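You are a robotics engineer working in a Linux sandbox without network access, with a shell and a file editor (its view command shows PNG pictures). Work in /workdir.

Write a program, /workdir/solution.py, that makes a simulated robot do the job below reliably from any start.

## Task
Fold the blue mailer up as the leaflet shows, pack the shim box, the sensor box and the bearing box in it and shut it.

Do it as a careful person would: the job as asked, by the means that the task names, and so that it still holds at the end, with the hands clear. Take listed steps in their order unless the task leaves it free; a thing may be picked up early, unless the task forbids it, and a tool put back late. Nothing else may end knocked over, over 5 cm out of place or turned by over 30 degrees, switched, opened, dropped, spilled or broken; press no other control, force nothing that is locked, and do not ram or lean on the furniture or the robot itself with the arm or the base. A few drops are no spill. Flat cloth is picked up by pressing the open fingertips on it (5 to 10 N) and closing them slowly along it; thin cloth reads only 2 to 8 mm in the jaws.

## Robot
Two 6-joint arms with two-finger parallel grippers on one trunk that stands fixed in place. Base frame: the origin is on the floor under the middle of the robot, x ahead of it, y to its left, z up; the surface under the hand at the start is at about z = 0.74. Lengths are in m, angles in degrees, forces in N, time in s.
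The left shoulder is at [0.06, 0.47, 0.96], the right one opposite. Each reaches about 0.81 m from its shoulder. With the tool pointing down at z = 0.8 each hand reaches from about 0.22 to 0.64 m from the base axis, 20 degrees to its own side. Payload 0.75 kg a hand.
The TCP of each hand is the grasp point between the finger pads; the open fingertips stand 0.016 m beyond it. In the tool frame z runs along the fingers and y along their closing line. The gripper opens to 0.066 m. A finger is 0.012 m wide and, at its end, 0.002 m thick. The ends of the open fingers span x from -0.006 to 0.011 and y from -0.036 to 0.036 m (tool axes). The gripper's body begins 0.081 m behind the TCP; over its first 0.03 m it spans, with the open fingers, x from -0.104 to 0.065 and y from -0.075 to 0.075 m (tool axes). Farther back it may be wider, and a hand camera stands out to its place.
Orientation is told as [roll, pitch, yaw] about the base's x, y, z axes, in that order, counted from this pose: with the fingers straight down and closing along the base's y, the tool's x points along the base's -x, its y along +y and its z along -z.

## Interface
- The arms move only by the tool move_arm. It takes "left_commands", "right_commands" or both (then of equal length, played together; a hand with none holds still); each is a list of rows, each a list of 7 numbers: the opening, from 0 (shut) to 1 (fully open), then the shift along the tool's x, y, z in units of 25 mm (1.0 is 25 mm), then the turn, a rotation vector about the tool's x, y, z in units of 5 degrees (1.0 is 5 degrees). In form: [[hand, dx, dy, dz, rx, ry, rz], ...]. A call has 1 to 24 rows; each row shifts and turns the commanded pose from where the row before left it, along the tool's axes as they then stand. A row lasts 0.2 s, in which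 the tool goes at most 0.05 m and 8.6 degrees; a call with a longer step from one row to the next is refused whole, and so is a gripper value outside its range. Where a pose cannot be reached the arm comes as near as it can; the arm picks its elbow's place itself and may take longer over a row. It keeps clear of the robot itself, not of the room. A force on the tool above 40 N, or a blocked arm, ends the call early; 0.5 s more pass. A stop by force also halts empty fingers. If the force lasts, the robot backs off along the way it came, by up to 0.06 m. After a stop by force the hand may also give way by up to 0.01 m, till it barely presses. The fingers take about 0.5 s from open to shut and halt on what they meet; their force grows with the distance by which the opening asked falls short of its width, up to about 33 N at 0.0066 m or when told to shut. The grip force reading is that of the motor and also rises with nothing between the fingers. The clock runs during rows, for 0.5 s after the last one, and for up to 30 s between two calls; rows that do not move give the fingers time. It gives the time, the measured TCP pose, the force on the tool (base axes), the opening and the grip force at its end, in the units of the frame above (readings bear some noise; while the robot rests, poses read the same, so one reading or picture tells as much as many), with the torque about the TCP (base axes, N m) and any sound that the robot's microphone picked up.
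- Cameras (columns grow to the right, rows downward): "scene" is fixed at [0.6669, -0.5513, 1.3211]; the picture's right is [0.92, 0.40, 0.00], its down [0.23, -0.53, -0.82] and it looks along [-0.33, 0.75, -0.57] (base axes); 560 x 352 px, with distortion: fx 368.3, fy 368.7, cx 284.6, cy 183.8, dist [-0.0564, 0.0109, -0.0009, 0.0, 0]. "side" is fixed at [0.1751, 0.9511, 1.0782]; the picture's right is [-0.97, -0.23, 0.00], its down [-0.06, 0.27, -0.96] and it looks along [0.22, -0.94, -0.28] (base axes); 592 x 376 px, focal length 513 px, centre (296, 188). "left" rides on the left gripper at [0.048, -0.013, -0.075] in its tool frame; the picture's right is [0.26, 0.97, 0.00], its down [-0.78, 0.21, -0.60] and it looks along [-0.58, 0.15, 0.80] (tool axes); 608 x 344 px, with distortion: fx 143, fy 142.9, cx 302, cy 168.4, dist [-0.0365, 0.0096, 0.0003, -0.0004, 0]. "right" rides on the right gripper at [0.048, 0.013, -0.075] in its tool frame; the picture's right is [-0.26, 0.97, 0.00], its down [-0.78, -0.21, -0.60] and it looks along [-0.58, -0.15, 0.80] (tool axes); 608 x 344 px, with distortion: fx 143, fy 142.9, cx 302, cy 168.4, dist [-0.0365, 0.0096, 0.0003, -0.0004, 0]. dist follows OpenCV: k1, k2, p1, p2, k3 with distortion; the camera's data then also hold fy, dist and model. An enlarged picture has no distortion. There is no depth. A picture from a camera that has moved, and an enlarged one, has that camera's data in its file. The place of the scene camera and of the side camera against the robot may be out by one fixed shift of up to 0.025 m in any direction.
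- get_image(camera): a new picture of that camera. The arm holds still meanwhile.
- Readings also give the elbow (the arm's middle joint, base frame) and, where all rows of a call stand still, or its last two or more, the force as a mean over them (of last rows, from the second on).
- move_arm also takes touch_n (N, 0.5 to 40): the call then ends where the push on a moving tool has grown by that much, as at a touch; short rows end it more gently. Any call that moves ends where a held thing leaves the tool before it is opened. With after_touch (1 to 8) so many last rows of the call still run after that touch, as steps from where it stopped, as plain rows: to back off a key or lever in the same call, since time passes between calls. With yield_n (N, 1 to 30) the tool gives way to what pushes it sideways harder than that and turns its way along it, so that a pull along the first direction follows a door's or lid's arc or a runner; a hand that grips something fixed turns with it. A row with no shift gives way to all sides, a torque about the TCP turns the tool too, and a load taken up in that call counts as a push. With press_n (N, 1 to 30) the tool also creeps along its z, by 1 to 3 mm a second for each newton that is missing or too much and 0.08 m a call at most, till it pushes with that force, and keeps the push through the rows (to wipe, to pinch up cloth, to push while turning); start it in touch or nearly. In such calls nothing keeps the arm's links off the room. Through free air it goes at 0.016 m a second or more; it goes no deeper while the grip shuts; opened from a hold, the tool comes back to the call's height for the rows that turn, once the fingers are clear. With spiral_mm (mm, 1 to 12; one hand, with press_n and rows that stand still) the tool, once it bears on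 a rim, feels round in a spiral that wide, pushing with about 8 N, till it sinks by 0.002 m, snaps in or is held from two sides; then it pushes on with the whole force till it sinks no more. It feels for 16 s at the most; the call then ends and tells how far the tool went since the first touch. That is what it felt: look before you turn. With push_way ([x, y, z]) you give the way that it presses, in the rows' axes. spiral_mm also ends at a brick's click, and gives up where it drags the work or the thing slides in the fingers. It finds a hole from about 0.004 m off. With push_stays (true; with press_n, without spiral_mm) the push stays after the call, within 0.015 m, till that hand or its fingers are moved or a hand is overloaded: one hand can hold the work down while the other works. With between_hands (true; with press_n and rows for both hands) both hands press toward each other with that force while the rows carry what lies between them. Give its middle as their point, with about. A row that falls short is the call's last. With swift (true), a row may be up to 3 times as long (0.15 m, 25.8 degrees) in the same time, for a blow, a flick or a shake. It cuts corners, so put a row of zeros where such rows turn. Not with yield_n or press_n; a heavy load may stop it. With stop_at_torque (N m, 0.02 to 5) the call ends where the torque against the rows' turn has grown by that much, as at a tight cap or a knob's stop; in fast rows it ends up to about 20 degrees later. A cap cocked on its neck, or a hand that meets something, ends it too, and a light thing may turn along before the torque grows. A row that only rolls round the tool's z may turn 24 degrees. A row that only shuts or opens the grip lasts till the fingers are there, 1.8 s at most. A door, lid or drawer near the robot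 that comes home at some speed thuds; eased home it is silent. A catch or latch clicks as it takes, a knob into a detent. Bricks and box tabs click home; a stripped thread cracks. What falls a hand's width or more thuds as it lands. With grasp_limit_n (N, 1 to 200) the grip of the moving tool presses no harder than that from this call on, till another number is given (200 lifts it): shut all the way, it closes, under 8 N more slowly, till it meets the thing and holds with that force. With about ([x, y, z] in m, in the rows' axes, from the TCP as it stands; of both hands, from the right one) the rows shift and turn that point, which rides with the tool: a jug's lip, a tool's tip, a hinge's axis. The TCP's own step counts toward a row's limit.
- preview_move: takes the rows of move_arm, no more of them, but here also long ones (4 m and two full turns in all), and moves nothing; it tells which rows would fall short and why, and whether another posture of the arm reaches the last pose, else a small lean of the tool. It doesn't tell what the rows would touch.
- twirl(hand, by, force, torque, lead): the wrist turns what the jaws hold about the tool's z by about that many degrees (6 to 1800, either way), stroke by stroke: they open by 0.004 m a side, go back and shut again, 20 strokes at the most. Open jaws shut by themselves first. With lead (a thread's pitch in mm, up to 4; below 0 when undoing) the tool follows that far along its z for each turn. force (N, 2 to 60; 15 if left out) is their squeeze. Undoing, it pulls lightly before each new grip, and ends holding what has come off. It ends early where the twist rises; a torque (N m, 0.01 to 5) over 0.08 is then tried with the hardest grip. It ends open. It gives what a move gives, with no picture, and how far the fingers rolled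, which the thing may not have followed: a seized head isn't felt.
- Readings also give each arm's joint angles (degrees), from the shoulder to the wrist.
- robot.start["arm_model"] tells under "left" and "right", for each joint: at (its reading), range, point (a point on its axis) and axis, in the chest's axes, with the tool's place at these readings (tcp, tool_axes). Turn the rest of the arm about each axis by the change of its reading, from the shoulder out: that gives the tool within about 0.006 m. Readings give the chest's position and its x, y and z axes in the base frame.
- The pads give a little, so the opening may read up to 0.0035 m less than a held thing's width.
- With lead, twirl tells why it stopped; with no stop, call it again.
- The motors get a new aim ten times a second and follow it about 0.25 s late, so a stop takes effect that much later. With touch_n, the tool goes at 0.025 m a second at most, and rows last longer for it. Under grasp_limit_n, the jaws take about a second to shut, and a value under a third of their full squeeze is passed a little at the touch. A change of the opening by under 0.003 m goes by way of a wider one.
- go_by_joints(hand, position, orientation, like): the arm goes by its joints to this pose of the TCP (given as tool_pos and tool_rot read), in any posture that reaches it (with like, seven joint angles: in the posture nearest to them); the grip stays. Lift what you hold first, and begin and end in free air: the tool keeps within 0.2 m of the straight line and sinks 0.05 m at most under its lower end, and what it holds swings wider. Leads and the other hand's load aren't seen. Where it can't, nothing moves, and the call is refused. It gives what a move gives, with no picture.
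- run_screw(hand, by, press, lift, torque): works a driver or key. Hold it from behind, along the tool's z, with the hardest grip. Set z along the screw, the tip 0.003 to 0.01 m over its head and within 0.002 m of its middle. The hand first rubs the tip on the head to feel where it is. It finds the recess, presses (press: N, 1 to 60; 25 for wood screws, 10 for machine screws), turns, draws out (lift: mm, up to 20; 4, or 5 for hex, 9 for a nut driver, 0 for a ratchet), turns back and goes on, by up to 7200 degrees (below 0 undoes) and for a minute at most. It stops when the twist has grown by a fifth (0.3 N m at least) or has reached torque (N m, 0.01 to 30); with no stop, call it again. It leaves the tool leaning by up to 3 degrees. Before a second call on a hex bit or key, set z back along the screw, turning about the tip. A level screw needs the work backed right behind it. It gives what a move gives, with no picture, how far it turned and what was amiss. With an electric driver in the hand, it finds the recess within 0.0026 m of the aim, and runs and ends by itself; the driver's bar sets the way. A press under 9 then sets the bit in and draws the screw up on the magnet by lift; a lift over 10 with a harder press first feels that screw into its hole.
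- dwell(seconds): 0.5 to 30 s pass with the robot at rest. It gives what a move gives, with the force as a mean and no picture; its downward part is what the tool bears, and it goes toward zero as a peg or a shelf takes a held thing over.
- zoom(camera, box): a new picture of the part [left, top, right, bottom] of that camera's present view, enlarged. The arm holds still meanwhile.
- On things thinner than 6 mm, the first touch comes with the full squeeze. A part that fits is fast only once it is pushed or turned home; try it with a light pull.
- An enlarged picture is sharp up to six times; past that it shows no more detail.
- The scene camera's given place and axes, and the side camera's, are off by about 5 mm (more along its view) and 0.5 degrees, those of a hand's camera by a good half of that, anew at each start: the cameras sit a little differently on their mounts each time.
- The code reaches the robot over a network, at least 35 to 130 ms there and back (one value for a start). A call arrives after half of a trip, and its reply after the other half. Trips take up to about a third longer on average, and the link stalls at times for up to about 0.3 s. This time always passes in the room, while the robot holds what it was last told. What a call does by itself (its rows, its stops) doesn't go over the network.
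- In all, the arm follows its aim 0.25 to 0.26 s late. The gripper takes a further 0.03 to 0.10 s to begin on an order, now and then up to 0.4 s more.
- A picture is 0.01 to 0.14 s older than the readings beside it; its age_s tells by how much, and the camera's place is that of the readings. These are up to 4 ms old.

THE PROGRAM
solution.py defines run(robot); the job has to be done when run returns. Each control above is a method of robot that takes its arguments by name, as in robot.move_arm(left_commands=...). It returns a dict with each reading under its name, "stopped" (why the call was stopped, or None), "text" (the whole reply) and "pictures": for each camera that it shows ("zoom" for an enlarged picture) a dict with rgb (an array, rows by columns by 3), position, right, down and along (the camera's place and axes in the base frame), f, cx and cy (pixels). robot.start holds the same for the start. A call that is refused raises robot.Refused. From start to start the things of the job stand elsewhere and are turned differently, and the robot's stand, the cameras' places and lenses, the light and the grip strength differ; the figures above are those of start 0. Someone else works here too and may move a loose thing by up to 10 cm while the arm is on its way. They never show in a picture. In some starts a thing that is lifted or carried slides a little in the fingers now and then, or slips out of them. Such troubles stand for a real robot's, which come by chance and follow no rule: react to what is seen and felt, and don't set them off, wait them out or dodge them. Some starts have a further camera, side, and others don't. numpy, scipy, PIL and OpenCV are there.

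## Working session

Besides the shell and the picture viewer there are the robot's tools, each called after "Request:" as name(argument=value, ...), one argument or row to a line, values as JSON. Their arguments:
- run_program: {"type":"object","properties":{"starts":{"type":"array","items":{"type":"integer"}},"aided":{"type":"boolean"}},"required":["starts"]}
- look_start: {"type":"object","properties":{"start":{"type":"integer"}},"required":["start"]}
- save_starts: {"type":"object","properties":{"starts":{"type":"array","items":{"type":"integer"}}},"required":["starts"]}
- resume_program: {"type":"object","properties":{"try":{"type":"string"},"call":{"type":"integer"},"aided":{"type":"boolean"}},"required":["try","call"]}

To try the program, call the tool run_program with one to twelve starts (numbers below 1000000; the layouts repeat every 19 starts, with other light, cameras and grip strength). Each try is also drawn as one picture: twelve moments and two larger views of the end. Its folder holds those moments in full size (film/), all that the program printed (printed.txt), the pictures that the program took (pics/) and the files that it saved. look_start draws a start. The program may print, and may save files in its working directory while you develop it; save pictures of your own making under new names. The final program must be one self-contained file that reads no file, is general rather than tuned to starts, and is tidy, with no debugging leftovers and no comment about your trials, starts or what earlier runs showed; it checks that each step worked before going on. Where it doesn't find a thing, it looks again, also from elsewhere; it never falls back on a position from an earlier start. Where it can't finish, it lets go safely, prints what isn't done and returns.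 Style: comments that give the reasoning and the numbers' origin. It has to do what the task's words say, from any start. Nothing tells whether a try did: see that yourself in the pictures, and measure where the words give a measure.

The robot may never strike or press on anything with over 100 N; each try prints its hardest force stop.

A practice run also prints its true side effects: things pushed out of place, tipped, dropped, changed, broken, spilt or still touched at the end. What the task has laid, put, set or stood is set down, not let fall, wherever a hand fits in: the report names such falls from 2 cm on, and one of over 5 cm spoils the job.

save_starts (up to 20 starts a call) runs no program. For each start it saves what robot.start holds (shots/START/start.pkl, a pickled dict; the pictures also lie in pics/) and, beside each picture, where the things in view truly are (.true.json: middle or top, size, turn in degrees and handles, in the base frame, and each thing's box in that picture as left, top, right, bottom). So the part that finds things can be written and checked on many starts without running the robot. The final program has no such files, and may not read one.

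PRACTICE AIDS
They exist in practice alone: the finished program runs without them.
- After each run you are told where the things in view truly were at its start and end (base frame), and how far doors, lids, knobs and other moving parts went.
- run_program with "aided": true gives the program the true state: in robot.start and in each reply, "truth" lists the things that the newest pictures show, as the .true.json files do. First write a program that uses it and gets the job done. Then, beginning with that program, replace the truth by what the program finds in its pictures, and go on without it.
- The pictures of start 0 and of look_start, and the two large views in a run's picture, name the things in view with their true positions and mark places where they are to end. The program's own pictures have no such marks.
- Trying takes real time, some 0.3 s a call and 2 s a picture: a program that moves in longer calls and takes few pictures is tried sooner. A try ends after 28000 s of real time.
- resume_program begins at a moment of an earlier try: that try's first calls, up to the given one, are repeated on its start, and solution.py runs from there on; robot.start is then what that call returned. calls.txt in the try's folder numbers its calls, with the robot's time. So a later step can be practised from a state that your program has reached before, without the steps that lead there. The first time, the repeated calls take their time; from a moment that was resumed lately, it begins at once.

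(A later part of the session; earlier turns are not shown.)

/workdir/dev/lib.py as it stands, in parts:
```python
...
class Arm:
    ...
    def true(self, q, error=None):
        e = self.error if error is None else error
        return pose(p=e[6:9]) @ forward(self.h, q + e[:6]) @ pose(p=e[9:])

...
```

```bash
cd /workdir && cat src/e_fold.py src/f_walls.py dev/harness.py
```

```text
# ---------------------------------------------------------------- ways of working the card

def shift_blank(rig, mailer, goal, spots):
    """Slide the mailer to goal under a fingertip of each hand: the pads grip the card far better
    than the table does, so the hands' readings also tell where it has got to. Of the spots, given
    for the left half, each hand takes the one nearest to x = 340, well within reach and off the trunk."""
    poses = {h: placed(tilted(-80 * s, 18, -20 * s),
                       min((at(mailer.T, (x, s * y, CARD + 0.7)) for x, y in spots), key=lambda p: abs(p[0] - 340)))
             for h, s in SIDE.items()}
    rig.move({h: [(pose(p=50 * Z) @ poses[h], 0)] for h in SIDE}, 200, 50)
    rig.hold(poses, 5)
    before = np.array([at(inv(mailer.T) @ rig[h].T, tip()) for h in SIDE])
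    # The table's drag (friction about 0.5) is given to the joints too, or the fingers would dig in.
    way = np.array([at(blend(mailer.T, goal, t), before) for t in np.linspace(0, 1, 6)])
    rig.move({h: [(placed(poses[h][:3, :3], b), 0, 3 * (b - a) / (np.linalg.norm(b - a) + 1) - 5 * Z)
                  for a, b in zip(way[:-1, k], way[1:, k])] for k, h in enumerate(SIDE)}, 40)
    after = np.array([at(rig[h].T, tip()) for h in SIDE])
    yaw = np.degrees(np.diff([np.arctan2(*(p[0] - p[1])[1::-1]) for p in (before, after)]))[0]
    mailer.T = on_table(*(after.mean(0) - rot(yaw * Z) @ before.mean(0))[:2], yaw)
    rig.let_up(*SIDE, by=50)


def lift_edge(rig, h, edge, length, tilt, angle, seconds, newtons):
    """Raise a flat flap by its cut edge and keep it up till its crease has taken a set; tells whether
    it stayed up. edge is a frame at the foot of the edge, with x outward. One fingertip lands on the
    table just outside, closes on the edge with a limited force, and rises with it by friction. The
    other finger either stands on the card behind the crease (tilt None) or hovers over the flap."""
    arm, clear, axis = rig[h], 3.0, edge[:3, 1]
    lean = np.degrees(2.8 / FULL_GAP) if tilt is None else tilt
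    R = max((edge[:3, :3] @ rot(lean * Y) @ rot(yaw * Z) @ DOWN for yaw in (90, -90)),
            key=lambda R: -abs(inverse(h, placed(R, edge[:3, 3]))[5]))
    finger = np.sign(R[:, 1] @ edge[:3, 0])

    def to(z):
        return placed(R, at(edge, (clear, 0, z)), tip(finger, FULL_GAP))
    rig.move({h: [(to(35), FULL_GAP)]}, 200, 50)
    rig.move({h: [to(8)]}, 60)
    rig.settle(h, within=1.5)
    rig.move({h: [to(-2)]}, 15, free=False)
    arm.from_here()
    T, shut = arm.T, FULL_GAP - 14
    if tilt is None:
        arm.part, arm.drag, arm.push = tip(-finger, FULL_GAP), np.zeros(6), -10 * Z
        pivot = at(T, arm.part)
        T = pose(p=-clear / 2 * edge[:3, 0]) @ T
        rig.move({h: [(turn_about(pivot, 0.5 * axis) @ T, shut)] + [turn_about(pivot, 0.5 * axis) @ T] * 4},
                 free=False, squeeze=newtons)
        way = [turn_about(pivot, -a * length / (FULL_GAP - clear) * axis) @ T for a in np.linspace(0, angle, 9)[1:]]
    else:
        shut = FULL_GAP - 22
        rig.move({h: [(T, shut)] + [T] * 6}, free=False, squeeze=newtons)
        way = [turn_about(at(edge, (-length, 0, CARD / 2)), -a * axis) @ T for a in np.linspace(0, angle, 9)[1:]]
    try:
        rig.move({h: way}, 20, 10, free=False)
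        if arm.gap > shut + 2:
            rig.wait(seconds)
    except GiveUp:
        pass
    held = arm.gap > shut + 2
    arm.from_here()
    arm.part, arm.push = tip(), NO_PUSH
    rig.move({h: [(arm.aim, FULL_GAP), pose(p=15 * Z + 6 * edge[:3, 0]) @ arm.aim]}, 60, free=False, least=0.4)
    return held


# ---------------------------------------------------------------- front and back wall

def lean_on(rig, h, steps, newtons=0.0, speed=30):
    """Lead a fingertip through steps of (pose, gap, normal) against a springy flap. The arm is softer
    than the crease, so the push along the normal is raised by what the last step fell short."""
    arm = rig[h]
    for T, gap, normal in steps:
        rig.move({h: [(T, gap, newtons * normal)]}, speed, 20, free=False)
        short = normal @ (at(arm.aim, arm.part) - at(arm.T, arm.part))
        newtons = float(np.clip(newtons + 0.7 * short / arm.give(normal), 0, 10))
        trace(rig, "lean F%.1f" % newtons)
    return newtons


def along(table, x):
    """The table's other columns, interpolated at x in its first."""
    table = np.array(table, float)
    return [np.interp(x, table[:, 0], column) for column in table.T[1:]]


# The left hand as a fork, one finger behind the wall's left end and the ear between the fingers:
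# wall angle, then the tool's direction, tilt, roll and opening that keep it off the table and the lid.
FORK = {"back wall": [(0, -90, 60, 0, 66), (12, -90, 65, 5, 66), (25, -95, 72, 20, 66), (40, -100, 75, 35, 66),
                      (60, -100, 76, 55, 66), (80, -96, 74, 75, 66), (98, -95, 71, 92, 66), (112, -95, 67, 92, 66),
                      (134, -95, 65, 93, 66), (144, -99, 59, 100, 66), (160, -95, 52, 102, 66)],
        "front wall": [(0, -90, 60, 0, 66), (12, -90, 64, -5, 66), (25, -85, 68, -20, 66), (40, -80, 70, -35, 66),
                       (60, -80, 67, -55, 66), (80, -84, 63, -75, 66), (98, -85, 61, -90, 66), (112, -85, 59, -90, 56),
                       (126, -82, 56, -90, 46), (140, -80, 52, -90, 36), (160, -80, 46, -90, 30)]}


def fork(mailer, wall, angle, y=82, z=0, r=57):
    """Pose, opening and push direction of the fork with its fingertip r up the wall's outer face."""
    toward, tilt, roll, gap = along(FORK[wall], angle)
    frame = mailer.frame(wall, {wall: angle})
    point = at(frame, (np.sign(PANELS[wall][1][0]) * (56.5 + r), y, z))
    return placed(mailer.tool("left", toward, tilt, toward + 90, roll), point, tip(1, gap)), gap, frame[:3, 2]


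def hold_floor(rig, mailer, h, spot, lean, newtons=16):
    T = placed(mailer.tool(h, *lean), at(mailer.T, (*spot, CARD + 1.5)))
    rig.travel({h: (pose(p=40 * Z) @ T, 0)})
    rig.hold({h: T}, newtons)


def fork_out(rig, mailer, wall, angle):
    arm = rig["left"]
    out = fork(mailer, wall, angle, y=175)[0]
    rig.move({"left": [(fork(mailer, wall, angle)[0], arm.aim_gap, NO_PUSH), out, pose(p=70 * Z) @ out]}, 100)
    arm.part = tip()

# ================= development only =================
import pickle, os, sys, time
np.set_printoptions(precision=1,suppress=True,linewidth=200)
class Spy:
    def __init__(s,robot,n=0):
        s.robot=robot; s.start=robot.start; s.Refused=robot.Refused; s.n=n; s.log=[]; s.last=robot.start; s.rig=None; s.tag=''
    def __getattr__(s,name):
        f=getattr(s.robot,name)
        def call(**k):
            r=f(**k); s.n+=1
            if 'clock' in r: s.last=r
            elif 'truth' in r: s.last=dict(s.last,truth=r['truth'])
            e=dict(n=s.n,name=name,k=k,r=dict(r),tag=s.tag)
            if s.rig: e['arms']={h:dict(a.__dict__) for h,a in s.rig.arms.items()}; e['scene_fix']=s.rig.scene_fix; e['fix']=getattr(s.rig,'fix',np.eye(4))
            s.log.append(e)
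            for line in r.get('text','').split('\n'):
                if 'clock' in r and not line.startswith(('left_','right_','chest','clock')) and 'joints allow' not in line: say('   [%d] TEXT'%s.n,line[:300])
            return r
        return call
_out=None
def say(*a):
    global _out
    if _out is None: _out=open('out.txt','w')
    print(*a,file=_out,flush=True)
SHORT={'front wall':'F','back wall':'B','lid':'lid','tuck flap':'tuck'}
for _s in ('left','right'):
    for _k,_v in (('front ear','fe'),('back ear','be'),('outer wall','out'),('wall top','top'),('inner wall','in'),('lid wing','wing')): SHORT[_s+' '+_k]=_s[0].upper()+_v
def truth(rig,only=None):
    tr={t['name']:t for t in rig.robot.last.get('truth',[])}; o=[]
    if 'blue mailer' in tr: m=tr['blue mailer']; o.append('M(%d,%d,%d y%d t%s)'%(*(1000*np.array(m['centre'])-[0,0,741]),wrap(m['yaw']+90),m['tilt']))
    for k,v in SHORT.items():
        t=tr.get('blue mailer '+k)
        if t and (only is None and abs(t['now'])>0.6 or only and v in only.split()): o.append('%s=%d'%(v,round(t['now'])))
    return ' '.join(o)
def snap(rig,centre,cam='scene',w=200,name=''):
    P=View(rig.robot.start0[cam]); px=P.project(np.array(centre,float)); d=at(inv(P.T),centre)[2]; r=P.f[0]*w/d
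    b=np.clip([px[0]-r,px[1]-.63*r,px[0]+r,px[1]+.63*r],0,np.r_[P.size,P.size])
    t=rig.robot.tag; rig.robot.tag='snap '+name; v=rig.look(cam,b); rig.robot.tag=t; return v
def checkpoint(name,rig,**state):
    d={k:v for k,v in rig.__dict__.items() if k!='robot'}
    pickle.dump(dict(n=rig.robot.n,arms={h:a.__dict__ for h,a in rig.arms.items()},rig={k:v for k,v in d.items() if k!='arms'},state=state,start0=rig.robot.start0),open('ck_%s.pkl'%name,'wb'))
    say('CHECKPOINT',name,'call',rig.robot.n,'t=%.0f'%rig.robot.last.get('clock',0))
def begin(robot,ck=None):
    spy=Spy(robot)
    if ck is None:
        rig=Rig(spy); spy.start0={k:v for k,v in robot.start['pictures'].items()}; state={}
    else:
        c=pickle.load(open(ck,'rb')); rig=Rig.__new__(Rig); rig.__dict__.update(c['rig']); rig.robot=spy; rig.arms={}
        for h,d in c['arms'].items(): a=Arm.__new__(Arm); a.part=tip(); a.__dict__.update(d); rig.arms[h]=a
        spy.n=c['n']; spy.start0=c['start0']; state=c['state']
    spy.rig=rig
    return rig,state
def run(robot):
    rig,state=begin(robot,CK)
    try: experiment(rig,**state)
    except Exception:
        import traceback; say(traceback.format_exc()[-1200:])
    pickle.dump(rig.robot.log,open('log.pkl','wb'))
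def now(rig,short):
    n='blue mailer '+{v:k for k,v in SHORT.items()}[short]
    t={t['name']:t for t in rig.robot.last['truth']}.get(n); return t['now'] if t else np.nan
PIV={'back wall':(56.5,0),'front wall':(-56.5,0),'lid':(129.5,0),'tuck flap':(239.3,0)}
for _h,_s in SIDE.items():
    for _k,_v in (('front ear',(-93.8,90)),('back ear',(93.8,90)),('outer wall',(0,93.2)),('wall top',(0,166.2)),('inner wall',(0,173.1)),('lid wing',(182.9,82.2))): PIV[_h+' '+_k]=(_v[0],_v[1]*_s)
def true_mailer(reply,angles=None):
    tr={t['name']:t for t in reply['truth']}; m=tr['blue mailer']; M=Mailer(np.eye(4))
    if angles: M.angles.update(angles)
    seen={k:tr['blue mailer '+k] for k in PIV if 'blue mailer '+k in tr}
    for k,t in seen.items(): M.angles[k]=t['now']
    def known(k): return k=='floor' or k in seen and known(PANELS[k][0])
    A=[vec(0,0,1)]+[at(M.frame(PANELS[k][0]),(*PIV[k],1.5)) for k in seen if known(PANELS[k][0])]
    Bp=[m['centre']]+[t['pivot'] for k,t in seen.items() if known(PANELS[k][0])]; A=np.array(A); Bp=1000*np.array(Bp)
    f=lambda x:np.r_[(at(on_table(*x),A)-Bp)[:,:2].ravel(),wrap(x[2]-m['yaw']-90)]
    M.T=on_table(*least_squares(f,[*Bp[0,:2],m['yaw']+90]).x); M.seen=list(seen); return M
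def true_place(rig): return true_mailer(rig.robot.last).T
def cheat(rig,m):
    t=true_mailer(rig.robot.last,m.angles); m.T=rig.fix@t.T; m.angles=t.angles
def state(rig,m,tag,hands='lr',only=None,parts={}):
    s=tag+' t%.0f'%rig.robot.last['clock']; I=inv(rig.fix@true_place(rig)) if any(t['name']=='blue mailer' for t in rig.robot.last.get('truth',[])) else inv(m.T)
    for h in SIDE:
        if h[0] in hands:
            a=rig[h]; p=parts.get(h,tip()); s+=' %s%s e%s'%(h[0],np.round(at(I@a.T,p)).astype(int),np.round(at(I@a.aim,p)-at(I@a.T,p)).astype(int))
    say(' '.join(s.split()).replace('[ ','['),truth(rig,only))
def views(rig,name,cams=('scene','left','right')):
    t=rig.robot.tag; rig.robot.tag='view '+name
    for c in cams: rig.look(c)
    rig.robot.tag=t
def preview(rig,ways):
    k={}
    for h,Ts in ways.items():
        c=rig[h].command; rows=[]
        for T in Ts:
            q=rig[h].joints(T); T=forward(h,q+rig[h].lead(q)); rows.append([1.0]+(apart(c,T)/vec(25,25,25,5,5,5)).tolist()); c=T
        k[h+'_commands']=rows
    return rig.robot.preview_move(**k)
TR=dict(m=None,hands='lr',only=None)
def trace(rig,tag): state(rig,TR['m'],tag,TR['hands'],TR['only'],{h:rig[h].part for h in SIDE})
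def revive(d):
    m=Mailer(np.eye(4)); m.__dict__.update(d); TR['m']=m; return m
```

```bash
cd /workdir && cat dev/x15.py dev/x16.py dev/dry.py
```

```text
def experiment(rig,m):
    m=revive(m); h='left'; a=rig[h]; W='back wall'
    for attempt in range(3):
        ok=lift_edge(rig,h,m.T@pose(rot(90*Z),(92,142.5,0)),52.5,None,24,5,5.5); trace(rig,'lifted %d'%ok)
        if ok: break
    else: return
    cheat(rig,m); a.part=tip(1,66)
    def to(y,tilt,z): return placed(m.tool(h,-90,tilt,0),at(m.T,(104,y,z)),a.part)
    rig.move({h:[to(155,30,25),to(152,60,10),to(150,60,3)]},80); rig.settle(h)
    hold_floor(rig,m,'right',(5,-10),(5,30,-85),14); trace(rig,'held')
    rig.move({h:[fork(m,W,0,125,3,52)[0],(fork(m,W,0,88,3,52)[0],66,m.T[:3,:3]@vec(0,-1.5,0))]},30,free=False); trace(rig,'in')
    F=lean_on(rig,h,[fork(m,W,t) for t in (12,25,40,52,64,72)]); rig.wait(5); trace(rig,'up')
    T,g,n=fork(m,W,45); rig.move({h:[(T,g,NO_PUSH)]},40,free=False); fork_out(rig,m,W,28); trace(rig,'out')
    r=rig['right']; r.from_here(); d=on_table(385,15,0)[:3,3]-m.T[:3,3]
    rig.move({'right':[(pose(p=.1*d)@r.aim,0,6*unit(d)-12*Z),pose(p=d)@r.aim]},35,free=False); trace(rig,'dragged')
    m.T=pose(p=d)@m.T; m.angles[W]=33; rig.let_up('right'); cheat(rig,m); trace(rig,'free')
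    checkpoint('b30',rig,m=m.__dict__)
    hold_floor(rig,m,'right',(-35,-15),(0,45,-90),18); cheat(rig,m); trace(rig,'held')
    a.part=tip(1,66); t0=m.angles[W]-6
    rig.travel({h:(pose(p=50*Z)@fork(m,W,t0,175)[0],66)}); rig.move({h:[fork(m,W,t0,175)[0],fork(m,W,t0)[0]]},80); trace(rig,'in')
    F=lean_on(rig,h,[fork(m,W,t) for t in np.r_[np.arange(t0+14,120,12),122,126,126]])
    snap(rig,at(m.T,(0,0,70)),'scene',280)
    grip=r.aim; r.from_here(); r.push=NO_PUSH; away=pose(p=m.T[:3,:3]@vec(0,-230,25))@grip
    def deep(t,H): T,g,n=fork(m,W,t); return T,g,m.T[:3,:3]@vec(-H,0,-3.5)
    rig.move({h:[deep(128,2.2)]*3,'right':[r.aim,pose(p=10*Z)@grip,away]},150,free=False); trace(rig,'solo')
    for t,H in ((140,1.8),(148,1.3),(154,1)): rig.move({h:[deep(t,H)]},25,20,free=False); trace(rig,'deep %d'%t)
    for i in range(3): rig.wait(4); trace(rig,'wait')
    snap(rig,at(m.T,(0,0,70)),'scene',280);snap(rig,at(m.T,(0,50,50)),'side',220)
    rig.move({h:[deep(140,1.5),deep(126,1.8)]},25,20,free=False); trace(rig,'back')
    rig.move({'right':[pose(p=10*Z)@grip]},150); rig.hold({'right':grip},14); trace(rig,'held')
    T,g,n=fork(m,W,105); rig.move({h:[(T,g,n*1),(fork(m,W,88)[0],g,NO_PUSH)]},30,20,free=False); trace(rig,'back')
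    fork_out(rig,m,W,82); rig.let_up('right'); cheat(rig,m); trace(rig,'free')
    checkpoint('b90',rig,m=m.__dict__)
def catch(rig,h,edge,hinge,lean,down,inward,angle,turn):
    arm=rig[h]; clear=2.5
    R = max((edge[:3, :3] @ rot(lean * Y) @ rot(yaw * Z) @ DOWN for yaw in (90, -90)), key=lambda R: -abs(inverse(h, placed(R, edge[:3, 3]))[5]))
    finger = np.sign(R[:, 1] @ edge[:3, 0]); out=edge[:3,0]
    def to(z): return placed(R, at(edge, (clear, 0, z)), tip(finger, FULL_GAP))
    rig.travel({h:(to(35),66)}); rig.move({h:[to(8)]},60); rig.settle(h,within=1.5)
    rig.move({h:[to(-1.5)]},15,free=False)
    arm.from_here(); T=arm.T; shut=66-18; arm.part=tip(finger,shut); arm.drag=np.zeros(6)
    rig.move({h:[(T,66,-down*Z),(T,shut,-down*Z-inward*out),T,T,T]},free=False,squeeze=200)
    p=at(T,arm.part); way=[]
    for a in np.linspace(0,angle,9)[1:]:
        D=turn_about(hinge[0],a*hinge[1]); way.append((D@T if turn else placed(T[:3,:3],at(D,p),arm.part),shut,-inward*out*(1 if not turn else max(0,1-a/6))))
    rig.move({h:way},20,10,free=False)
    arm.from_here(); arm.part,arm.push=tip(),NO_PUSH
    rig.move({h:[(arm.aim,66),pose(p=15*Z+8*out)@arm.aim]},60,free=False,least=.4)
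def experiment(rig,m):
    m=revive(m)
    for h in SIDE:
        o=OTHER[h]; s=SIDE[h]; N=h[0].upper()
        hold_floor(rig,m,o,(0,-30*s),(-70,22,-20),20)
        for kind,lean,down,inward in (('end',5,4,3),('side',5,4,3),('end',5,4,5),('side',5,4,1.5),('end',12,6,4),('side',12,6,4),('end',5,2,2),('side',5,2,2)):
            cheat(rig,m); n=rig.robot.n; hinge=(at(m.T,(0,93.2*s,1.5)),s*m.T[:3,0])
            if kind=='end': catch(rig,h,m.T@pose(rot(90*s*Z),(0,245*s,0)),hinge,lean,down,inward,12,True)
            else: catch(rig,h,m.T@pose(rot(180*Z),(-58,155*s,0)),hinge,lean,down,inward,16,False)
            out=[]
            for e in rig.robot.log:
                if e['n']>n and 'clock' in e['r']:
                    class O: pass
                    r=O(); r.robot=O(); r.robot.last=e['r']; out.append(' '.join(x.split('=')[1] for x in truth(r,'%sout %stop %sin'%(N,N,N)).split() if '=' in x))
            say(h,kind,lean,down,inward,rig.robot.n,' | '.join(out[-3:]),truth(rig,'x'))
        rig.let_up(o); rig.travel({k:(parked(k),0) for k in SIDE})
# dry run of solution.py with ideal arms: catches reach errors, python errors and clashes with table/plate/other arm
import sys,os,pickle,glob; sys.path.insert(0,'/workdir/dev')
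import plan; from plan import *
os.makedirs('/tmp/dry',exist_ok=True); os.chdir('/tmp/dry')
G={'__name__':'x'}; exec(compile(open('/workdir/solution.py').read(),'solution.py','exec'),G)
if G['CK']:
    n=pickle.load(open(G['CK'],'rb'))['n']; L=pickle.load(open(os.path.dirname(G['CK'])+'/log.pkl','rb'))
    last=dict([e['r'] for e in L if e['n']<=n and 'clock' in e['r']][-1]); last['text']=''
else: last=start(int(sys.argv[1]) if len(sys.argv)>1 else 1)
P0=pickle.load(open(G['CK'],'rb'))['start0'] if G['CK'] else last['pictures']
class Fake:
    Refused=RuntimeError; start=last; rig=None; t=0; seen={}
    def reply(s):
        r=dict(last,stopped=None,text='',clock=s.t)
        for h,a in s.rig.arms.items():
            T=forward(h,a.q_aim); R=T[:3,:3]@DOWN.T
            r[h+'_tool_pos']=list(T[:3,3]/1000); r[h+'_tool_rot']=list(np.degrees([np.arctan2(R[2,1],R[2,2]),-np.arcsin(R[2,0]),np.arctan2(R[1,0],R[0,0])])); r[h+'_finger_gap']=a.aim_gap/1000
        return r
    def move_arm(s,**k): s.t+=.5+.2*len(k.get('left_commands',k.get('right_commands'))); return s.reply()
    def dwell(s,seconds): s.t+=seconds; return s.reply()
    def go_by_joints(s,**k): return s.reply()
    def get_image(s,camera): return dict(pictures={camera:P0.get(camera,P0['scene'])})
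    def zoom(s,camera,box): return dict(pictures={'zoom':P0['scene']})
fake=Fake(); b=G['begin']
def begin(*a):
    r,st=b(*a); fake.rig=r; return r,st
G['begin']=begin; row=G['Arm'].row; worst={}; cnt=[0]
def spy(a,T,gap):
    o=row(a,T,gap); cnt[0]+=1
    if cnt[0]%3==0:
        f=sys._getframe(); ls=[]
        while f:
            if f.f_code.co_filename=='solution.py' and f.f_code.co_name not in('move','travel','hold','let_up','settle','run'): ls.append('%s:%d'%(f.f_code.co_name,f.f_lineno))
            f=f.f_back
        other=fake.rig[OTHER[a.h]]; W={k:RM[k] for k in('table','plate')}; W.update({'o_'+k:v for k,v in arm(other.h,other.aim,other.aim_gap).items()})
        found=[(d,x+'/'+y) for d,x,y in gaps(a.h,T,gap,W) if not(y=='table' and x[0] in 'tf' and x!='fore') and d<(4 if y=='table' else 12)]
        if slack(a.h,T)<5: found.append((slack(a.h,T),'slack'))
        for d,w in found: k=(ls[0],a.h,w); worst[k]=min(worst.get(k,99),d)
    return o
_le=G['lift_edge']; G['lift_edge']=lambda *a,**k:_le(*a,**k) or True
G['cheat']=G['survey']=lambda *a,**k:None
G['Arm'].row=spy; G['run'](fake)
out=open('out.txt').read() if G['_out'] else ''
if 'Traceback' in out: print(out[out.index('Traceback'):][-700:])
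print('dry: %.0f s'%fake.t,'; '.join('%s %s %s %.0f'%(*k,v) for k,v in worst.items()))
```

```bash
cd /workdir && cat dev/model.py dev/plan.py dev/p4.py; ls v | head -50; ls start0 start0/pics
```

```text
import sys,pickle,itertools,glob,json; sys.path.insert(0,'/workdir/dev'); from lib import *
from scipy.spatial import ConvexHull
np.set_printoptions(precision=1,suppress=True,linewidth=200)
def box(x,y,z): return np.array(list(itertools.product(x,y,z)),float)
def hand_parts(h,gap):
    P={}
    for s in (1,-1):
        f=np.vstack([box((-1.4,8),(0,2.4),(16,)),box((-33,25),(4.5,25),(-46,)),box((-25,17),(6,32),(-78,))])
        P['finger%+d'%s]=(f+(0,gap/2,0))*(1,s,1)
    P['rail']=box((-33,22),(-80,80),(-78,-110))
    P['camera']=box((22,66),-12.7*SIDE[h]+vec(-11,11),(-68,-98))
    P['motor']=box((-30,22),(-23,23),(-110,-215))
    P['bracket']=np.vstack([box((-104,),(-23,23),(-81,-112)),box((-30,),(-23,23),(-120,-150))])
    return P
def draw_hull(im,view,P,col,k=1):
    px=view.project(P)*k+(k-1)/2
    cv2.polylines(im,[np.int32(px[ConvexHull(px).vertices]*16)],True,col,1,cv2.LINE_AA,4)
def draw_line(im,view,a,b,col,k=1):
    P=np.linspace(a,b,30); P=P[at(inv(view.T),P)[:,2]>50]
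    if len(P)>1: cv2.polylines(im,[np.int32((view.project(P)*k+(k-1)/2)*16)],False,col,1,cv2.LINE_AA,4)
def bright(rgb,k=1,g=.6): return cv2.resize(((rgb[...,::-1]/255.)**g*255).astype(np.uint8),None,fx=k,fy=k,interpolation=cv2.INTER_CUBIC)
def start(n): return pickle.load(open('/workdir/shots/%d/start.pkl'%n,'rb'))
def true_things(n):
    T={}
    for f in glob.glob('/workdir/shots/%d/pics/*.true.json'%n):
        for t in json.load(open(f))['things']: T[t['name']]=t
    return T
def true_blank(n):
    m=true_things(n)['blue mailer']; return on_table(1000*m['centre'][0],1000*m['centre'][1],m['yaw']+90)

def _sym(p): return p+[(x,-y) for x,y in p[::-1]]
PANELS={'floor':(None,None,None,_sym([(-56.5,93.2),(56.5,93.2)])),
 'F':('floor',(-56.5,0),Y,_sym([(-129.5,90),(-56.5,90)])),
 'B':('floor',(56.5,0),-Y,_sym([(56.5,90),(129.5,90)])),
 'lid':('B',(129.5,0),-Y,_sym([(129.5,82.5),(239.3,82.5)])),
 'tuck':('lid',(239.3,0),-Y,_sym([(239.3,77.7),(283.5,77.7),(299,71.3),(305.5,55.7)]))}
for _n,_s in (('L',1),('R',-1)):
    _m=lambda p:[(x,_s*y) for x,y in p][::_s]
    _ear=[(60,90),(60,138),(64.5,142.5),(111.5,142.5),(125.5,117),(127,90)]
    PANELS[_n+'be']=('B',(0,90*_s),_s*X,_m(_ear)); PANELS[_n+'fe']=('F',(0,90*_s),_s*X,_m([(-x,y) for x,y in _ear[::-1]]))
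    PANELS[_n+'wing']=('lid',(0,82.2*_s),_s*X,_m([(131.5,82.5),(137.6,104),(148.8,120),(178.5,146.2),(210.5,146.2),(232,82.5)]))
    PANELS[_n+'out']=('floor',(0,93.2*_s),_s*X,_m([(-58,93.2),(-58,166.2),(58,166.2),(58,93.2)]))
    PANELS[_n+'top']=(_n+'out',(0,166.2*_s),_s*X,_m([(-53.7,166.2),(-53.7,173.1),(53.7,173.1),(53.7,166.2)]))
    PANELS[_n+'in']=(_n+'top',(0,173.1*_s),_s*X,_m([(-53.7,173.1),(-51,245),(51,245),(53.7,173.1)]))
def frames(ang):
    T={'floor':np.eye(4)}
    for n,(par,p,ax,_) in PANELS.items():
        if par: T[n]=T[par]@turn_about(vec(*p,1.5),ang.get(n,0)*ax)
    return T
def slab(n): p=np.array(PANELS[n][3],float); return np.vstack([np.c_[p,np.full(len(p),z)] for z in (0,3)])
def gjk(A,B):
    """distance between convex hulls (Frank-Wolfe / Gilbert); 0 if they meet"""
    from scipy.optimize import nnls
    M=np.vstack([np.c_[A.T,-B.T],np.r_[np.ones(len(A)),np.zeros(len(B))]*1e4,np.r_[np.zeros(len(A)),np.ones(len(B))]*1e4])
    return nnls(M,vec(0,0,0,1e4,1e4),maxiter=2000)[1]
def arm_parts(h,T,gap):
    P={k:at(T,v) for k,v in hand_parts(h,gap).items()}
    e,w,_=links(h,inverse(h,T)); u=unit(w-e); a=unit(np.cross(u,Z)); b=np.cross(u,a)
    P['forearm']=np.array([c+28*(i*a+j*b) for c in (e,w+20*u) for i in (1,-1) for j in (1,-1)])
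    return P
ROOM={'table':box((0,900),(-700,700),(700,740)),'plate':box((-200,172),(-620,620),(783,835)),
      'leaflet':np.vstack([box((640,800),(-250,320),(740,)),box((760,),(-250,320),(1020,))])}
def clear(h,T,gap,blank,ang,other=None,skip=(),lim=12):
    """list of (distance, hand part, thing) below lim"""
    H=arm_parts(h,T,gap); O=dict(ROOM); F=frames(ang)
    O.update({n:at(blank@F[n],slab(n)) for n in PANELS})
    if other is not None: O.update({'o_'+k:v for k,v in arm_parts(*other).items()})
    out=[]
    for a,A in H.items():
        for b,Bp in O.items():
            if b in skip or (a,b) in skip: continue
            if (np.maximum(A.min(0)-Bp.max(0),Bp.min(0)-A.max(0))>lim).any(): continue
            c=A.mean(0); d=gjk(A-c,Bp-c)
            if d<lim: out.append((round(d,1),a,b))
    return sorted(out)
def report(tag,h,T,gap,blank,ang,other=None,skip=(),lim=8):
    print(tag,'slack %.0f'%slack(h,T),'q',np.round(inverse(h,T)).astype(int),' '.join('%s/%s:%.0f'%(a.replace('finger','f'),b,d) for d,a,b in clear(h,T,gap,blank,ang,other,skip,lim)))
def sketch(items,blank,ang,dirs=((200,25),(90,0),(180,0),(180,89)),size=380,span=520,centre=(0,0,70)):
    """painter's-algorithm orthographic views; items = [(h,T,gap)]"""
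    S=[(at(blank@frames(ang)[n],slab(n)),(230,160,90)) for n in PANELS]
    for it in items:
        if isinstance(it,np.ndarray): S.append((it,(80,200,80))); continue
        h,T,gap=it; S+=[(v,(90,90,200) if h=='left' else (90,170,170)) for v in arm_parts(h,T,gap).values()]
    S.append((ROOM['plate'].clip((100,-300,0),(999,300,999)),(120,120,120)))
    ims=[]; c=at(blank,centre)
    for az,el in dirs:
        w=blank[:3,:3]@vec(cosd(az)*cosd(el),sind(az)*cosd(el),sind(el)); r=unit(np.cross(Z,w)); u=np.cross(w,r); k=size/span
        im=np.full((size,size,3),255,np.uint8); zb=np.full((size,size),-1e9); gx,gy=np.meshgrid(np.arange(size),np.arange(size))
        for P,col in S:
            if col==(120,120,120) and w[0]<-.3 and el<60: continue
            Q=np.c_[(P-c)@r*k+size/2,size/2-(P-c)@u*k,(P-c)@w*k]; hull=ConvexHull(Q)
            for s,eq in zip(hull.simplices,hull.equations):
                if eq[2]<1e-3: continue
                m=np.zeros((size,size),np.uint8); cv2.fillConvexPoly(m,np.int32(np.round(Q[s,:2])),1); m=m>0
                d=np.clip(-(eq[0]*gx+eq[1]*gy+eq[3])/eq[2],Q[s,2].min(),Q[s,2].max()); m&=d>zb; zb[m]=d[m]
                im[m]=np.clip(np.array(col)*(0.65+0.3*eq[2]-0.2*eq[1]+.15*eq[0]),0,255)
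        if el==0: cv2.line(im,(0,int(size/2+centre[2]*k)),(size,int(size/2+centre[2]*k)),(0,0,0),1)
        ims.append(im)
    return np.hstack(ims)
# offline clearance planning with signed (SAT) distances
from model import *
import lib
from scipy.optimize import minimize
class Hull:
    def __init__(s,P,N=None,E=None):
        s.P=P
        if N is None:
            H=ConvexHull(P); N=uniq(H.equations[:,:3]); E=[]
            for i,nb in enumerate(H.neighbors):
                for k,j in enumerate(nb):
                    if j>i and H.equations[i,:3]@H.equations[j,:3]<.999:
                        a,b=np.delete(H.simplices[i],k); E.append(unit(P[a]-P[b]))
            E=uniq(np.array(E))
        s.N,s.E=N,E; s.lo,s.hi=P.min(0),P.max(0)
    def at(s,T): return Hull(at(T,s.P),s.N@T[:3,:3].T,s.E@T[:3,:3].T)
def uniq(V):
    o=[]
    for v in V:
        if all(abs(v@w)<.995 for w in o): o.append(v)
    return np.array(o)
def sd(A,B,lim=25):
    d=np.maximum(A.lo-B.hi,B.lo-A.hi).max()
    if d>lim: return d
    C=np.cross(A.E[:,None],B.E[None]).reshape(-1,3); n=np.linalg.norm(C,axis=1); C=C[n>.05]/n[n>.05,None]
    N=np.vstack([A.N,B.N,C]); a=A.P@N.T; b=B.P@N.T
    return max(d,np.maximum(a.min(0)-b.max(0),b.min(0)-a.max(0)).max())
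_H={}
def hand(h,gap):
    k=(h,round(gap))
    if k not in _H:
        P=hand_parts(h,gap); D={n:Hull(p) for n,p in P.items() if 'finger' not in n}
        for s in (1,-1):
            a,b,c=box((-1.4,8),(0,2.4),(16,)),box((-33,25),(4.5,25),(-46,)),box((-25,17),(6,32),(-78,)); m=a+(b-a)*.25
            f=lambda p:Hull((p+(0,gap/2,0))*(1,s,1))
            D['tip%+d'%s]=f(np.vstack([a,m])); D['f%+d'%s]=f(np.vstack([m,b,c]))
        _H[k]=D
    return _H[k]
FORE_H=Hull(box((-28,28),(-28,28),(0,320)))
def arm(h,T,gap):
    D={k:v.at(T) for k,v in hand(h,gap).items()}
    e,w,_=links(h,inverse(h,T)); u=unit(w-e); a=unit(np.cross(u,Z))
    D['fore']=FORE_H.at(pose(np.array([a,np.cross(u,a),u]).T,e)); return D
SL={n:Hull(slab(n)) for n in PANELS}; RM={k:Hull(v) for k,v in ROOM.items()}
def world(blank,ang,other=None,extra={}):
    F=frames(ang); W={n:SL[n].at(blank@F[n]) for n in PANELS}; W.update(RM); W.update({k:Hull(v) for k,v in extra.items()})
    if other: W.update({'o_'+k:v for k,v in arm(*other).items()})
    return W
def gaps(h,T,gap,W,touch=()):
    """touch: (part, thing) pairs allowed to touch; distances of such fingers count threefold"""
    out=[]
    for a,A in arm(h,T,gap).items():
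        for b,Bp in W.items():
            if (a,b) in touch: continue
            d=sd(A,Bp)
            if ('tip'+a[1:],b) in touch: d=3*d+4
            if d<25: out.append((d,a,b))
    return sorted(out)
def show(tag,h,T,gap,W,touch=(),lim=12):
    print(tag,'slack %.0f'%slack(h,T),'q',np.round(inverse(h,T)).astype(int),' '.join('%s/%s:%.0f'%(a,b,d) for d,a,b in gaps(h,T,gap,W,touch)[:6] if d<lim))
def tool(blank,h,toward,tilt,yaw,roll=0):
    s=SIDE[h]; return blank[:3,:3]@tilted(s*toward,tilt,s*yaw)@rot(s*roll*Z)
def best(tag,h,blank,point,part,gap,Ws,touch,x0,want=14,stay=.01):
    Ws=Ws if isinstance(Ws,list) else [Ws]; x0=vec(*x0)
    T=lambda x:placed(tool(blank,h,*x),point,part)
    def cost(x):
        return sum(max(0,want-d)**2 for W in Ws for d,_,_ in gaps(h,T(x),gap,W,touch))+max(0,15-slack(h,T(x)))**2+stay*((x-x0)**2).sum()
    x=minimize(cost,x0,method='Nelder-Mead',options=dict(initial_simplex=np.vstack([x0,x0+10*np.eye(3)]),xatol=1,fatol=.5,maxfev=150)).x
    for W in Ws: show('%s %s'%(tag,np.round(x).astype(int)),h,T(x),gap,W,touch)
    return T(x)
from plan import *
blank=on_table(385,10,0)
TH=[(a,b) for a in('tip+1','tip-1') for b in ('floor','table','Rout')]
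for p,ths in (((15,-40),(60,80)),((5,-30),(60,80)),((20,-80),(100,126)),((22,-86),(100,128))):
  Ws=[world(blank,dict(B=89,F=t)) for t in ths]
  for x0 in ((-80,40,10),(-80,40,-170),(-80,40,-80),(-80,40,100)):
    x0=vec(*x0); T=lambda x:placed(tool(blank,'right',*x),at(blank,(*p,4.5)))
    def cost(x): return sum(max(0,12-d)**2 for W in Ws for d,_,_ in gaps('right',T(x),0,W,TH))+max(0,15-slack('right',T(x)))**2+.005*((x-x0)**2).sum()
    x=minimize(cost,x0,method='Nelder-Mead',options=dict(initial_simplex=np.vstack([x0,x0+10*np.eye(3)]),xatol=1,fatol=.5,maxfev=150)).x
    show('%s %s'%(p,np.round(x).astype(int)),'right',T(x),0,Ws[-1],TH,lim=10)
T_=[('tip+1','F'),('tip+1','Lfe')]
for th,toward,tilt,roll,gap in ((0,-90,60,0,66),(12,-90,65,-5,66),(25,-85,72,-20,66),(40,-80,73,-35,66),(60,-80,70,-55,66),(80,-84,66,-75,66),(98,-85,64,-90,66),(112,-85,62,-90,56),(126,-82,58,-90,46),(140,-80,54,-90,36),(154,-80,50,-90,30)):
    F=placed(tool(blank,'left',toward,tilt,toward+90,roll),at(blank@frames(dict(F=th))['F'],(-56.5-57,80,0 if th else 3)),tip(1,gap))
    show('F %d'%th,'left',F,gap,world(blank,dict(B=89,F=th,Lfe=12)),T_,lim=10)
b.png
pnp.pkl
scenes.png
start0:
pics

start0/pics:
000_left.json
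000_left.png
000_right.json
000_right.png
000_scene.json
000_scene.png
000_side.json
000_side.png
```

View /workdir/start0/pics/000_scene.png

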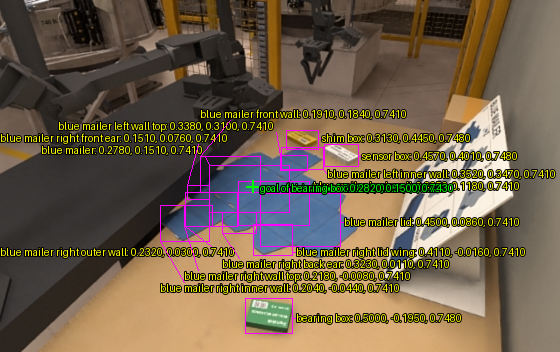

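```bash
cd /workdir && ls runs | tail -20; ls runs/035_start1; cat runs/035_start1/out.txt | tail -40; cat dev/show.py dev/tr.py; python3 -c "
import json
for t in json.load(open('shots/0/pics/000_scene.true.json'))['things']: print(t)
" 2>/dev/null | cut -c1-420 | head -12
```

```text
020_start1
021_start1
021_start21
021_start45
022_start1
023_start1
024_start1
025_start1
026_start1
027_start1
028_start1
029_start1
030_start1
031_start1
032_start1
033_start1
034_start1
035_start1
036_start1
037_start1
calls.txt
ck_b30.pkl
ck_b90.pkl
film
film.png
log.pkl
out.txt
pics
printed.txt
solution.py
lifted 0 t60 l[90 119 29] e[1 -3 -1] r[-54 -334 221] e[0 1 -1] M(335,-6,1 y5 t0)
lifted 1 t77 l[87 122 27] e[1 -1 1] r[-52 -332 222] e[0 1 -2] M(336,-8,1 y5 t0) Lbe=8
held t87 l[104 149 4] e[0 1 -1] r[6 -13 2] e[0 0 0] M(336,-7,0 y5 t0) Lbe=8
in t90 l[110 93 3] e[-3 -3 0] r[5 -12 2] e[0 1 0] M(336,-8,0 y4 t0) B=2 lid=-3 Lbe=24
lean F3.2 t91 l[110 91 5] e[-1 -5 6] r[6 -12 2] e[-1 2 0] M(337,-9,0 y3 t0) B=5 lid=-6 Lbe=24
lean F4.8 t92 l[106 91 21] e[-1 -4 3] r[5 -12 2] e[-1 2 0] M(337,-9,0 y3 t0) B=22 Lbe=17
lean F6.3 t94 l[99 91 33] e[-2 -5 4] r[5 -13 2] e[0 2 0] M(337,-9,0 y3 t0) B=37 Lbe=13
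lean F7.2 t95 l[91 91 43] e[-2 -5 3] r[5 -13 2] e[0 2 0] M(337,-9,0 y3 t0) B=50 Lbe=12
lean F7.3 t96 l[80 91 50] e[0 -5 2] r[5 -13 2] e[0 2 0] M(337,-9,0 y3 t0) B=64 Lbe=13
lean F7.4 t97 l[72 90 53] e[0 -5 2] r[5 -13 2] e[0 2 0] M(337,-9,0 y3 t0) B=73 Lbe=12
up t103 l[60 81 54] e[14 4 2] r[5 -12 2] e[1 2 0] M(336,-10,0 y3 t0) B=88 Lbe=11
out t108 l[91 170 122] e[-1 1 4] r[5 -12 2] e[1 2 0] M(336,-10,0 y3 t0) B=38 Lbe=11
dragged t110 l[47 150 122] e[0 0 4] r[5 -12 2] e[1 -2 0] M(384,13,0 y6 t0) B=34 Lbe=10
free t111 l[47 150 123] e[0 0 3] r[4 -15 22] e[1 3 6] M(384,12,0 y6 t0) B=34 Lbe=10
CHECKPOINT b30 call 68 t=111
held t116 l[47 152 123] e[0 0 3] r[-34 -15 3] e[1 1 0] M(384,11,0 y6 t0) B=34 Lbe=10
in t120 l[111 83 32] e[-3 -1 -5] r[-34 -15 3] e[1 2 0] M(383,11,0 y5 t0) B=34 lid=-1 Lbe=10
lean F0.0 t122 l[99 83 38] e[1 -1 1] r[-34 -15 3] e[1 2 0] M(383,11,0 y5 t0) B=42 lid=-1 Lbe=10
lean F0.5 t124 l[92 83 44] e[0 -1 3] r[-34 -14 3] e[1 2 0] M(383,11,0 y6 t0) B=51 lid=-1 Lbe=10
lean F1.5 t125 l[85 83 49] e[-3 -1 3] r[-34 -14 3] e[1 2 0] M(383,11,0 y6 t0) B=60 lid=-1 Lbe=10
lean F1.8 t126 l[72 83 55] e[-2 -1 2] r[-34 -15 3] e[1 2 0] M(383,11,0 y6 t0) B=74 lid=-1 Lbe=10
lean F2.2 t127 l[61 83 57] e[-2 -1 1] r[-34 -15 3] e[1 2 0] M(383,11,0 y6 t0) B=86 lid=-1 Lbe=10
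lean F2.3 t128 l[48 83 57] e[-1 -1 0] r[-34 -15 3] e[1 2 0] M(383,11,0 y6 t0) B=100 lid=-1 Lbe=10
lean F3.5 t129 l[45 83 56] e[-8 -2 -2] r[-34 -14 2] e[2 1 0] M(382,11,0 y6 t0) B=102 lid=-1 Lbe=10
lean F5.4 t130 l[41 82 57] e[-10 -2 -6] r[-34 -14 3] e[3 1 0] M(381,12,1 y7 t0) B=107 lid=-1 Lbe=10 Lout=-1 Ltop=1
lean F6.7 t131 l[33 82 54] e[-5 -1 -6] r[-34 -14 3] e[3 1 0] M(381,12,2 y7 t1) B=117 lid=-1 Lbe=9 Lout=-3 Ltop=2 Rfe=1 Rout=1
lean F5.7 t132 l[23 80 48] e[7 0 0] r[-34 -14 3] e[4 1 0] M(380,12,0 y7 t0) B=129 lid=-2 Ltop=1 Rfe=1
solo t135 l[27 79 49] e[5 1 -1] r[-37 -241 28] e[-1 -1 0] M(378,11,0 y8 t0) B=126 lid=-1 Lbe=1 Ltop=1
deep 140 t136 l[21 79 41] e[2 2 -2] r[-37 -241 28] e[-1 -1 0] M(378,11,0 y8 t0) B=135 Ltop=1
deep 148 t137 l[20 79 40] e[-2 3 -7] r[-37 -241 28] e[-1 -1 0] M(378,11,0 y8 t0) B=136 Lbe=-2 Ltop=1
deep 154 t138 l[21 78 37] e[-6 3 -9] r[-37 -241 28] e[-1 -1 0] M(378,11,0 y8 t0) B=138 Lbe=-3 Ltop=1
wait t142 l[21 78 37] e[-5 3 -9] r[-38 -241 28] e[-1 -1 0] M(378,11,0 y8 t0) B=139 Lbe=-7 Ltop=1
wait t147 l[20 78 36] e[-4 3 -8] r[-38 -241 29] e[0 -1 -1] M(377,11,0 y8 t0) B=140 Lbe=-8 Ltop=1
wait t152 l[20 78 36] e[-4 3 -8] r[-38 -241 29] e[0 -1 -1] M(377,11,0 y8 t0) B=140 Lbe=-8 Ltop=1
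back t154 l[29 79 42] e[8 0 7] r[-39 -242 29] e[0 -1 -1] M(376,11,0 y9 t0) B=129 Lbe=-2 Ltop=1
held t158 l[32 75 41] e[5 0 7] r[-26 -16 3] e[0 0 0] M(376,16,0 y10 t0) B=125 Lbe=-2 Ltop=1 Rfe=1
back t161 l[72 71 57] e[2 0 1] r[-26 -16 3] e[0 0 0] M(376,16,0 y10 t0) B=81 Lbe=-2 Ltop=1 Rfe=1
free t165 l[58 168 132] e[-2 -1 3] r[-25 -14 26] e[-1 -2 1] M(376,15,0 y10 t0) B=81 Lbe=-2 Ltop=1 Rfe=1 Rbe=-1
CHECKPOINT b90 call 102 t=165
import sys,glob,pickle,cv2,numpy as np,os
# show.py [run dir] [cols] [width] [first] [last] : montage of the snaps of a run
d=sys.argv[1] if len(sys.argv)>1 and sys.argv[1]!='-' else sorted(glob.glob('runs/*'))[-1]
cols=int(sys.argv[2]) if len(sys.argv)>2 else 3; W=int(sys.argv[3]) if len(sys.argv)>3 else 520
L=pickle.load(open(d+'/log.pkl','rb')); ims=[]
for e in L:
    if e['tag'].startswith('snap') and e['r'].get('pictures'):
        im=list(e['r']['pictures'].values())[0]['rgb'][...,::-1]
        im=cv2.resize(((im/255.)**.75*255).astype(np.uint8),(W,int(W*.63)),interpolation=cv2.INTER_AREA)
        cv2.putText(im,'%d %s'%(e['n'],e['tag'][5:]),(4,18),0,.55,(0,0,0),3); cv2.putText(im,'%d %s'%(e['n'],e['tag'][5:]),(4,18),0,.55,(0,255,255),1); ims.append(im)
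if len(sys.argv)>4: ims=ims[int(sys.argv[4]):int(sys.argv[5]) if len(sys.argv)>5 else None]
if os.path.exists('v/a.png'): os.remove('v/a.png')
n=len(ims)
while len(ims)%cols: ims.append(ims[0]*0)
if n: cv2.imwrite('v/a.png',np.vstack([np.hstack(ims[i:i+cols]) for i in range(0,len(ims),cols)]))
print(d,n,'snaps')
# tr.py run first last [hands] [finger] : tips in the true mailer frame, error, force, truth per call
from model import *
import re; from lib import PANELS
src=open('/workdir/dev/harness.py').read(); exec(src[src.index('SHORT='):src.index('def snap')]); exec(src[src.index('PIV='):src.index('def cheat')])
d=sys.argv[1] if sys.argv[1]!='-' else sorted(glob.glob('/workdir/runs/*'))[-1]
L=pickle.load(open(d+'/log.pkl','rb')); hands=[h for h in SIDE if len(sys.argv)<5 or h[0] in sys.argv[4]]
fin=int(sys.argv[5]) if len(sys.argv)>5 else 0
class O: pass
for e in L:
    if not int(sys.argv[2])<=e['n']<=int(sys.argv[3]) or 'clock' not in e['r']: continue
    r=O(); r.robot=O(); r.robot.last=e['r']; s='%d t%.1f'%(e['n'],e['r']['clock'])
    try: M=e.get('fix',np.eye(4))@true_place(r)
    except Exception: M=on_table(0,0,0)
    for h in hands:
        a=Arm.__new__(Arm); a.__dict__.update(e['arms'][h]); a.update(e['r']); part=tip(fin*SIDE[h],a.gap)
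        p=at(inv(M)@a.T,part); s+=' %s%s e%s F%s g%.0f'%(h[0],p,at(inv(M)@a.aim,part)-p,np.round(a.force@M[:3,:3]).astype(int),a.gap)
    print(re.sub(r'\s+',' ',s).replace('[ ','['),truth(r))
{'name': 'blue mailer', 'centre': [0.278, 0.151, 0.741], 'size': [0.186, 0.113, 0.003], 'yaw': -111.0, 'tilt': 0, 'foot_top_z': [0.74, 0.743], 'box': [209, 165, 289, 212]}
{'name': 'shim box', 'centre': [0.313, 0.445, 0.748], 'size': [0.09, 0.052, 0.016], 'yaw': -25.0, 'tilt': 0, 'foot_top_z': [0.74, 0.756], 'box': [286, 130, 318, 149]}
{'name': 'blue mailer inside', 'top': [0.282, 0.15, 0.743], 'size': [0.142, 0.086], 'yaw': -111.0}
{'name': 'sensor box', 'centre': [0.457, 0.401, 0.748], 'size': [0.1, 0.046, 0.017], 'yaw': 153.0, 'tilt': 0, 'foot_top_z': [0.74, 0.757], 'box': [324, 144, 358, 166]}
{'name': 'bearing box', 'centre': [0.5, -0.195, 0.748], 'size': [0.075, 0.05, 0.016], 'yaw': -167.0, 'tilt': 0, 'foot_top_z': [0.74, 0.756], 'box': [245, 298, 292, 333]}
{'name': 'blue mailer right outer wall', 'centre': [0.232, 0.03, 0.741], 'moves': 'turns', 'axis': [-0.93, 0.36, 0.0], 'pivot': [0.245, 0.064, 0.741], 'now': -0.0, 'shut_open': [90.0, 0.0], 'box': [185, 192, 237, 226]}
{'name': 'blue mailer right back ear', 'centre': [0.323, 0.011, 0.741], 'handles': [[0.312, -0.006, 0.741]], 'moves': 'turns', 'axis': [-0.93, 0.36, 0.0], 'pivot': [0.334, 0.034, 0.741], 'now': 0.0, 'shut_open': [90.0, 0.0], 'box': [222, 212, 256, 233]}
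{'name': 'blue mailer right wall top', 'centre': [0.218, -0.008, 0.741], 'moves': 'turns', 'axis': [-0.93, 0.36, 0.0], 'pivot': [0.219, -0.004, 0.741], 'now': 0.0, 'shut_open': [90.0, 0.0], 'box': [184, 205, 212, 226]}
{'name': 'blue mailer back wall', 'centre': [0.365, 0.118, 0.741], 'moves': 'turns', 'axis': [-0.36, -0.93, 0.0], 'pivot': [0.331, 0.131, 0.741], 'now': -0.0, 'shut_open': [90.0, 0.0], 'box': [238, 181, 309, 225]}
{'name': 'blue mailer right inner wall', 'centre': [0.204, -0.044, 0.741], 'handles': [[0.194, -0.071, 0.741]], 'moves': 'turns', 'axis': [-0.93, 0.36, 0.0], 'pivot': [0.217, -0.011, 0.741], 'now': 0.0, 'shut_open': [90.0, 0.0], 'box': [160, 205, 209, 241]}
{'name': 'blue mailer right front ear', 'centre': [0.151, 0.076, 0.741], 'handles': [[0.148, 0.057, 0.741]], 'moves': 'turns', 'axis': [-0.93, 0.36, 0.0], 'pivot': [0.158, 0.1, 0.741], 'now': -0.0, 'shut_open': [90.0, 0.0], 'box': [187, 185, 209, 199]}
{'name': 'blue mailer left inner wall', 'centre': [0.352, 0.347, 0.741], 'handles': [[0.362, 0.373, 0.741]], 'moves': 'turns', 'axis': [0.93, -0.36, 0.0], 'pivot': [0.34, 0.313, 0.741], 'now': 0.0, 'shut_open': [90.0, 0.0], 'box': [281, 147, 323, 169]}
```

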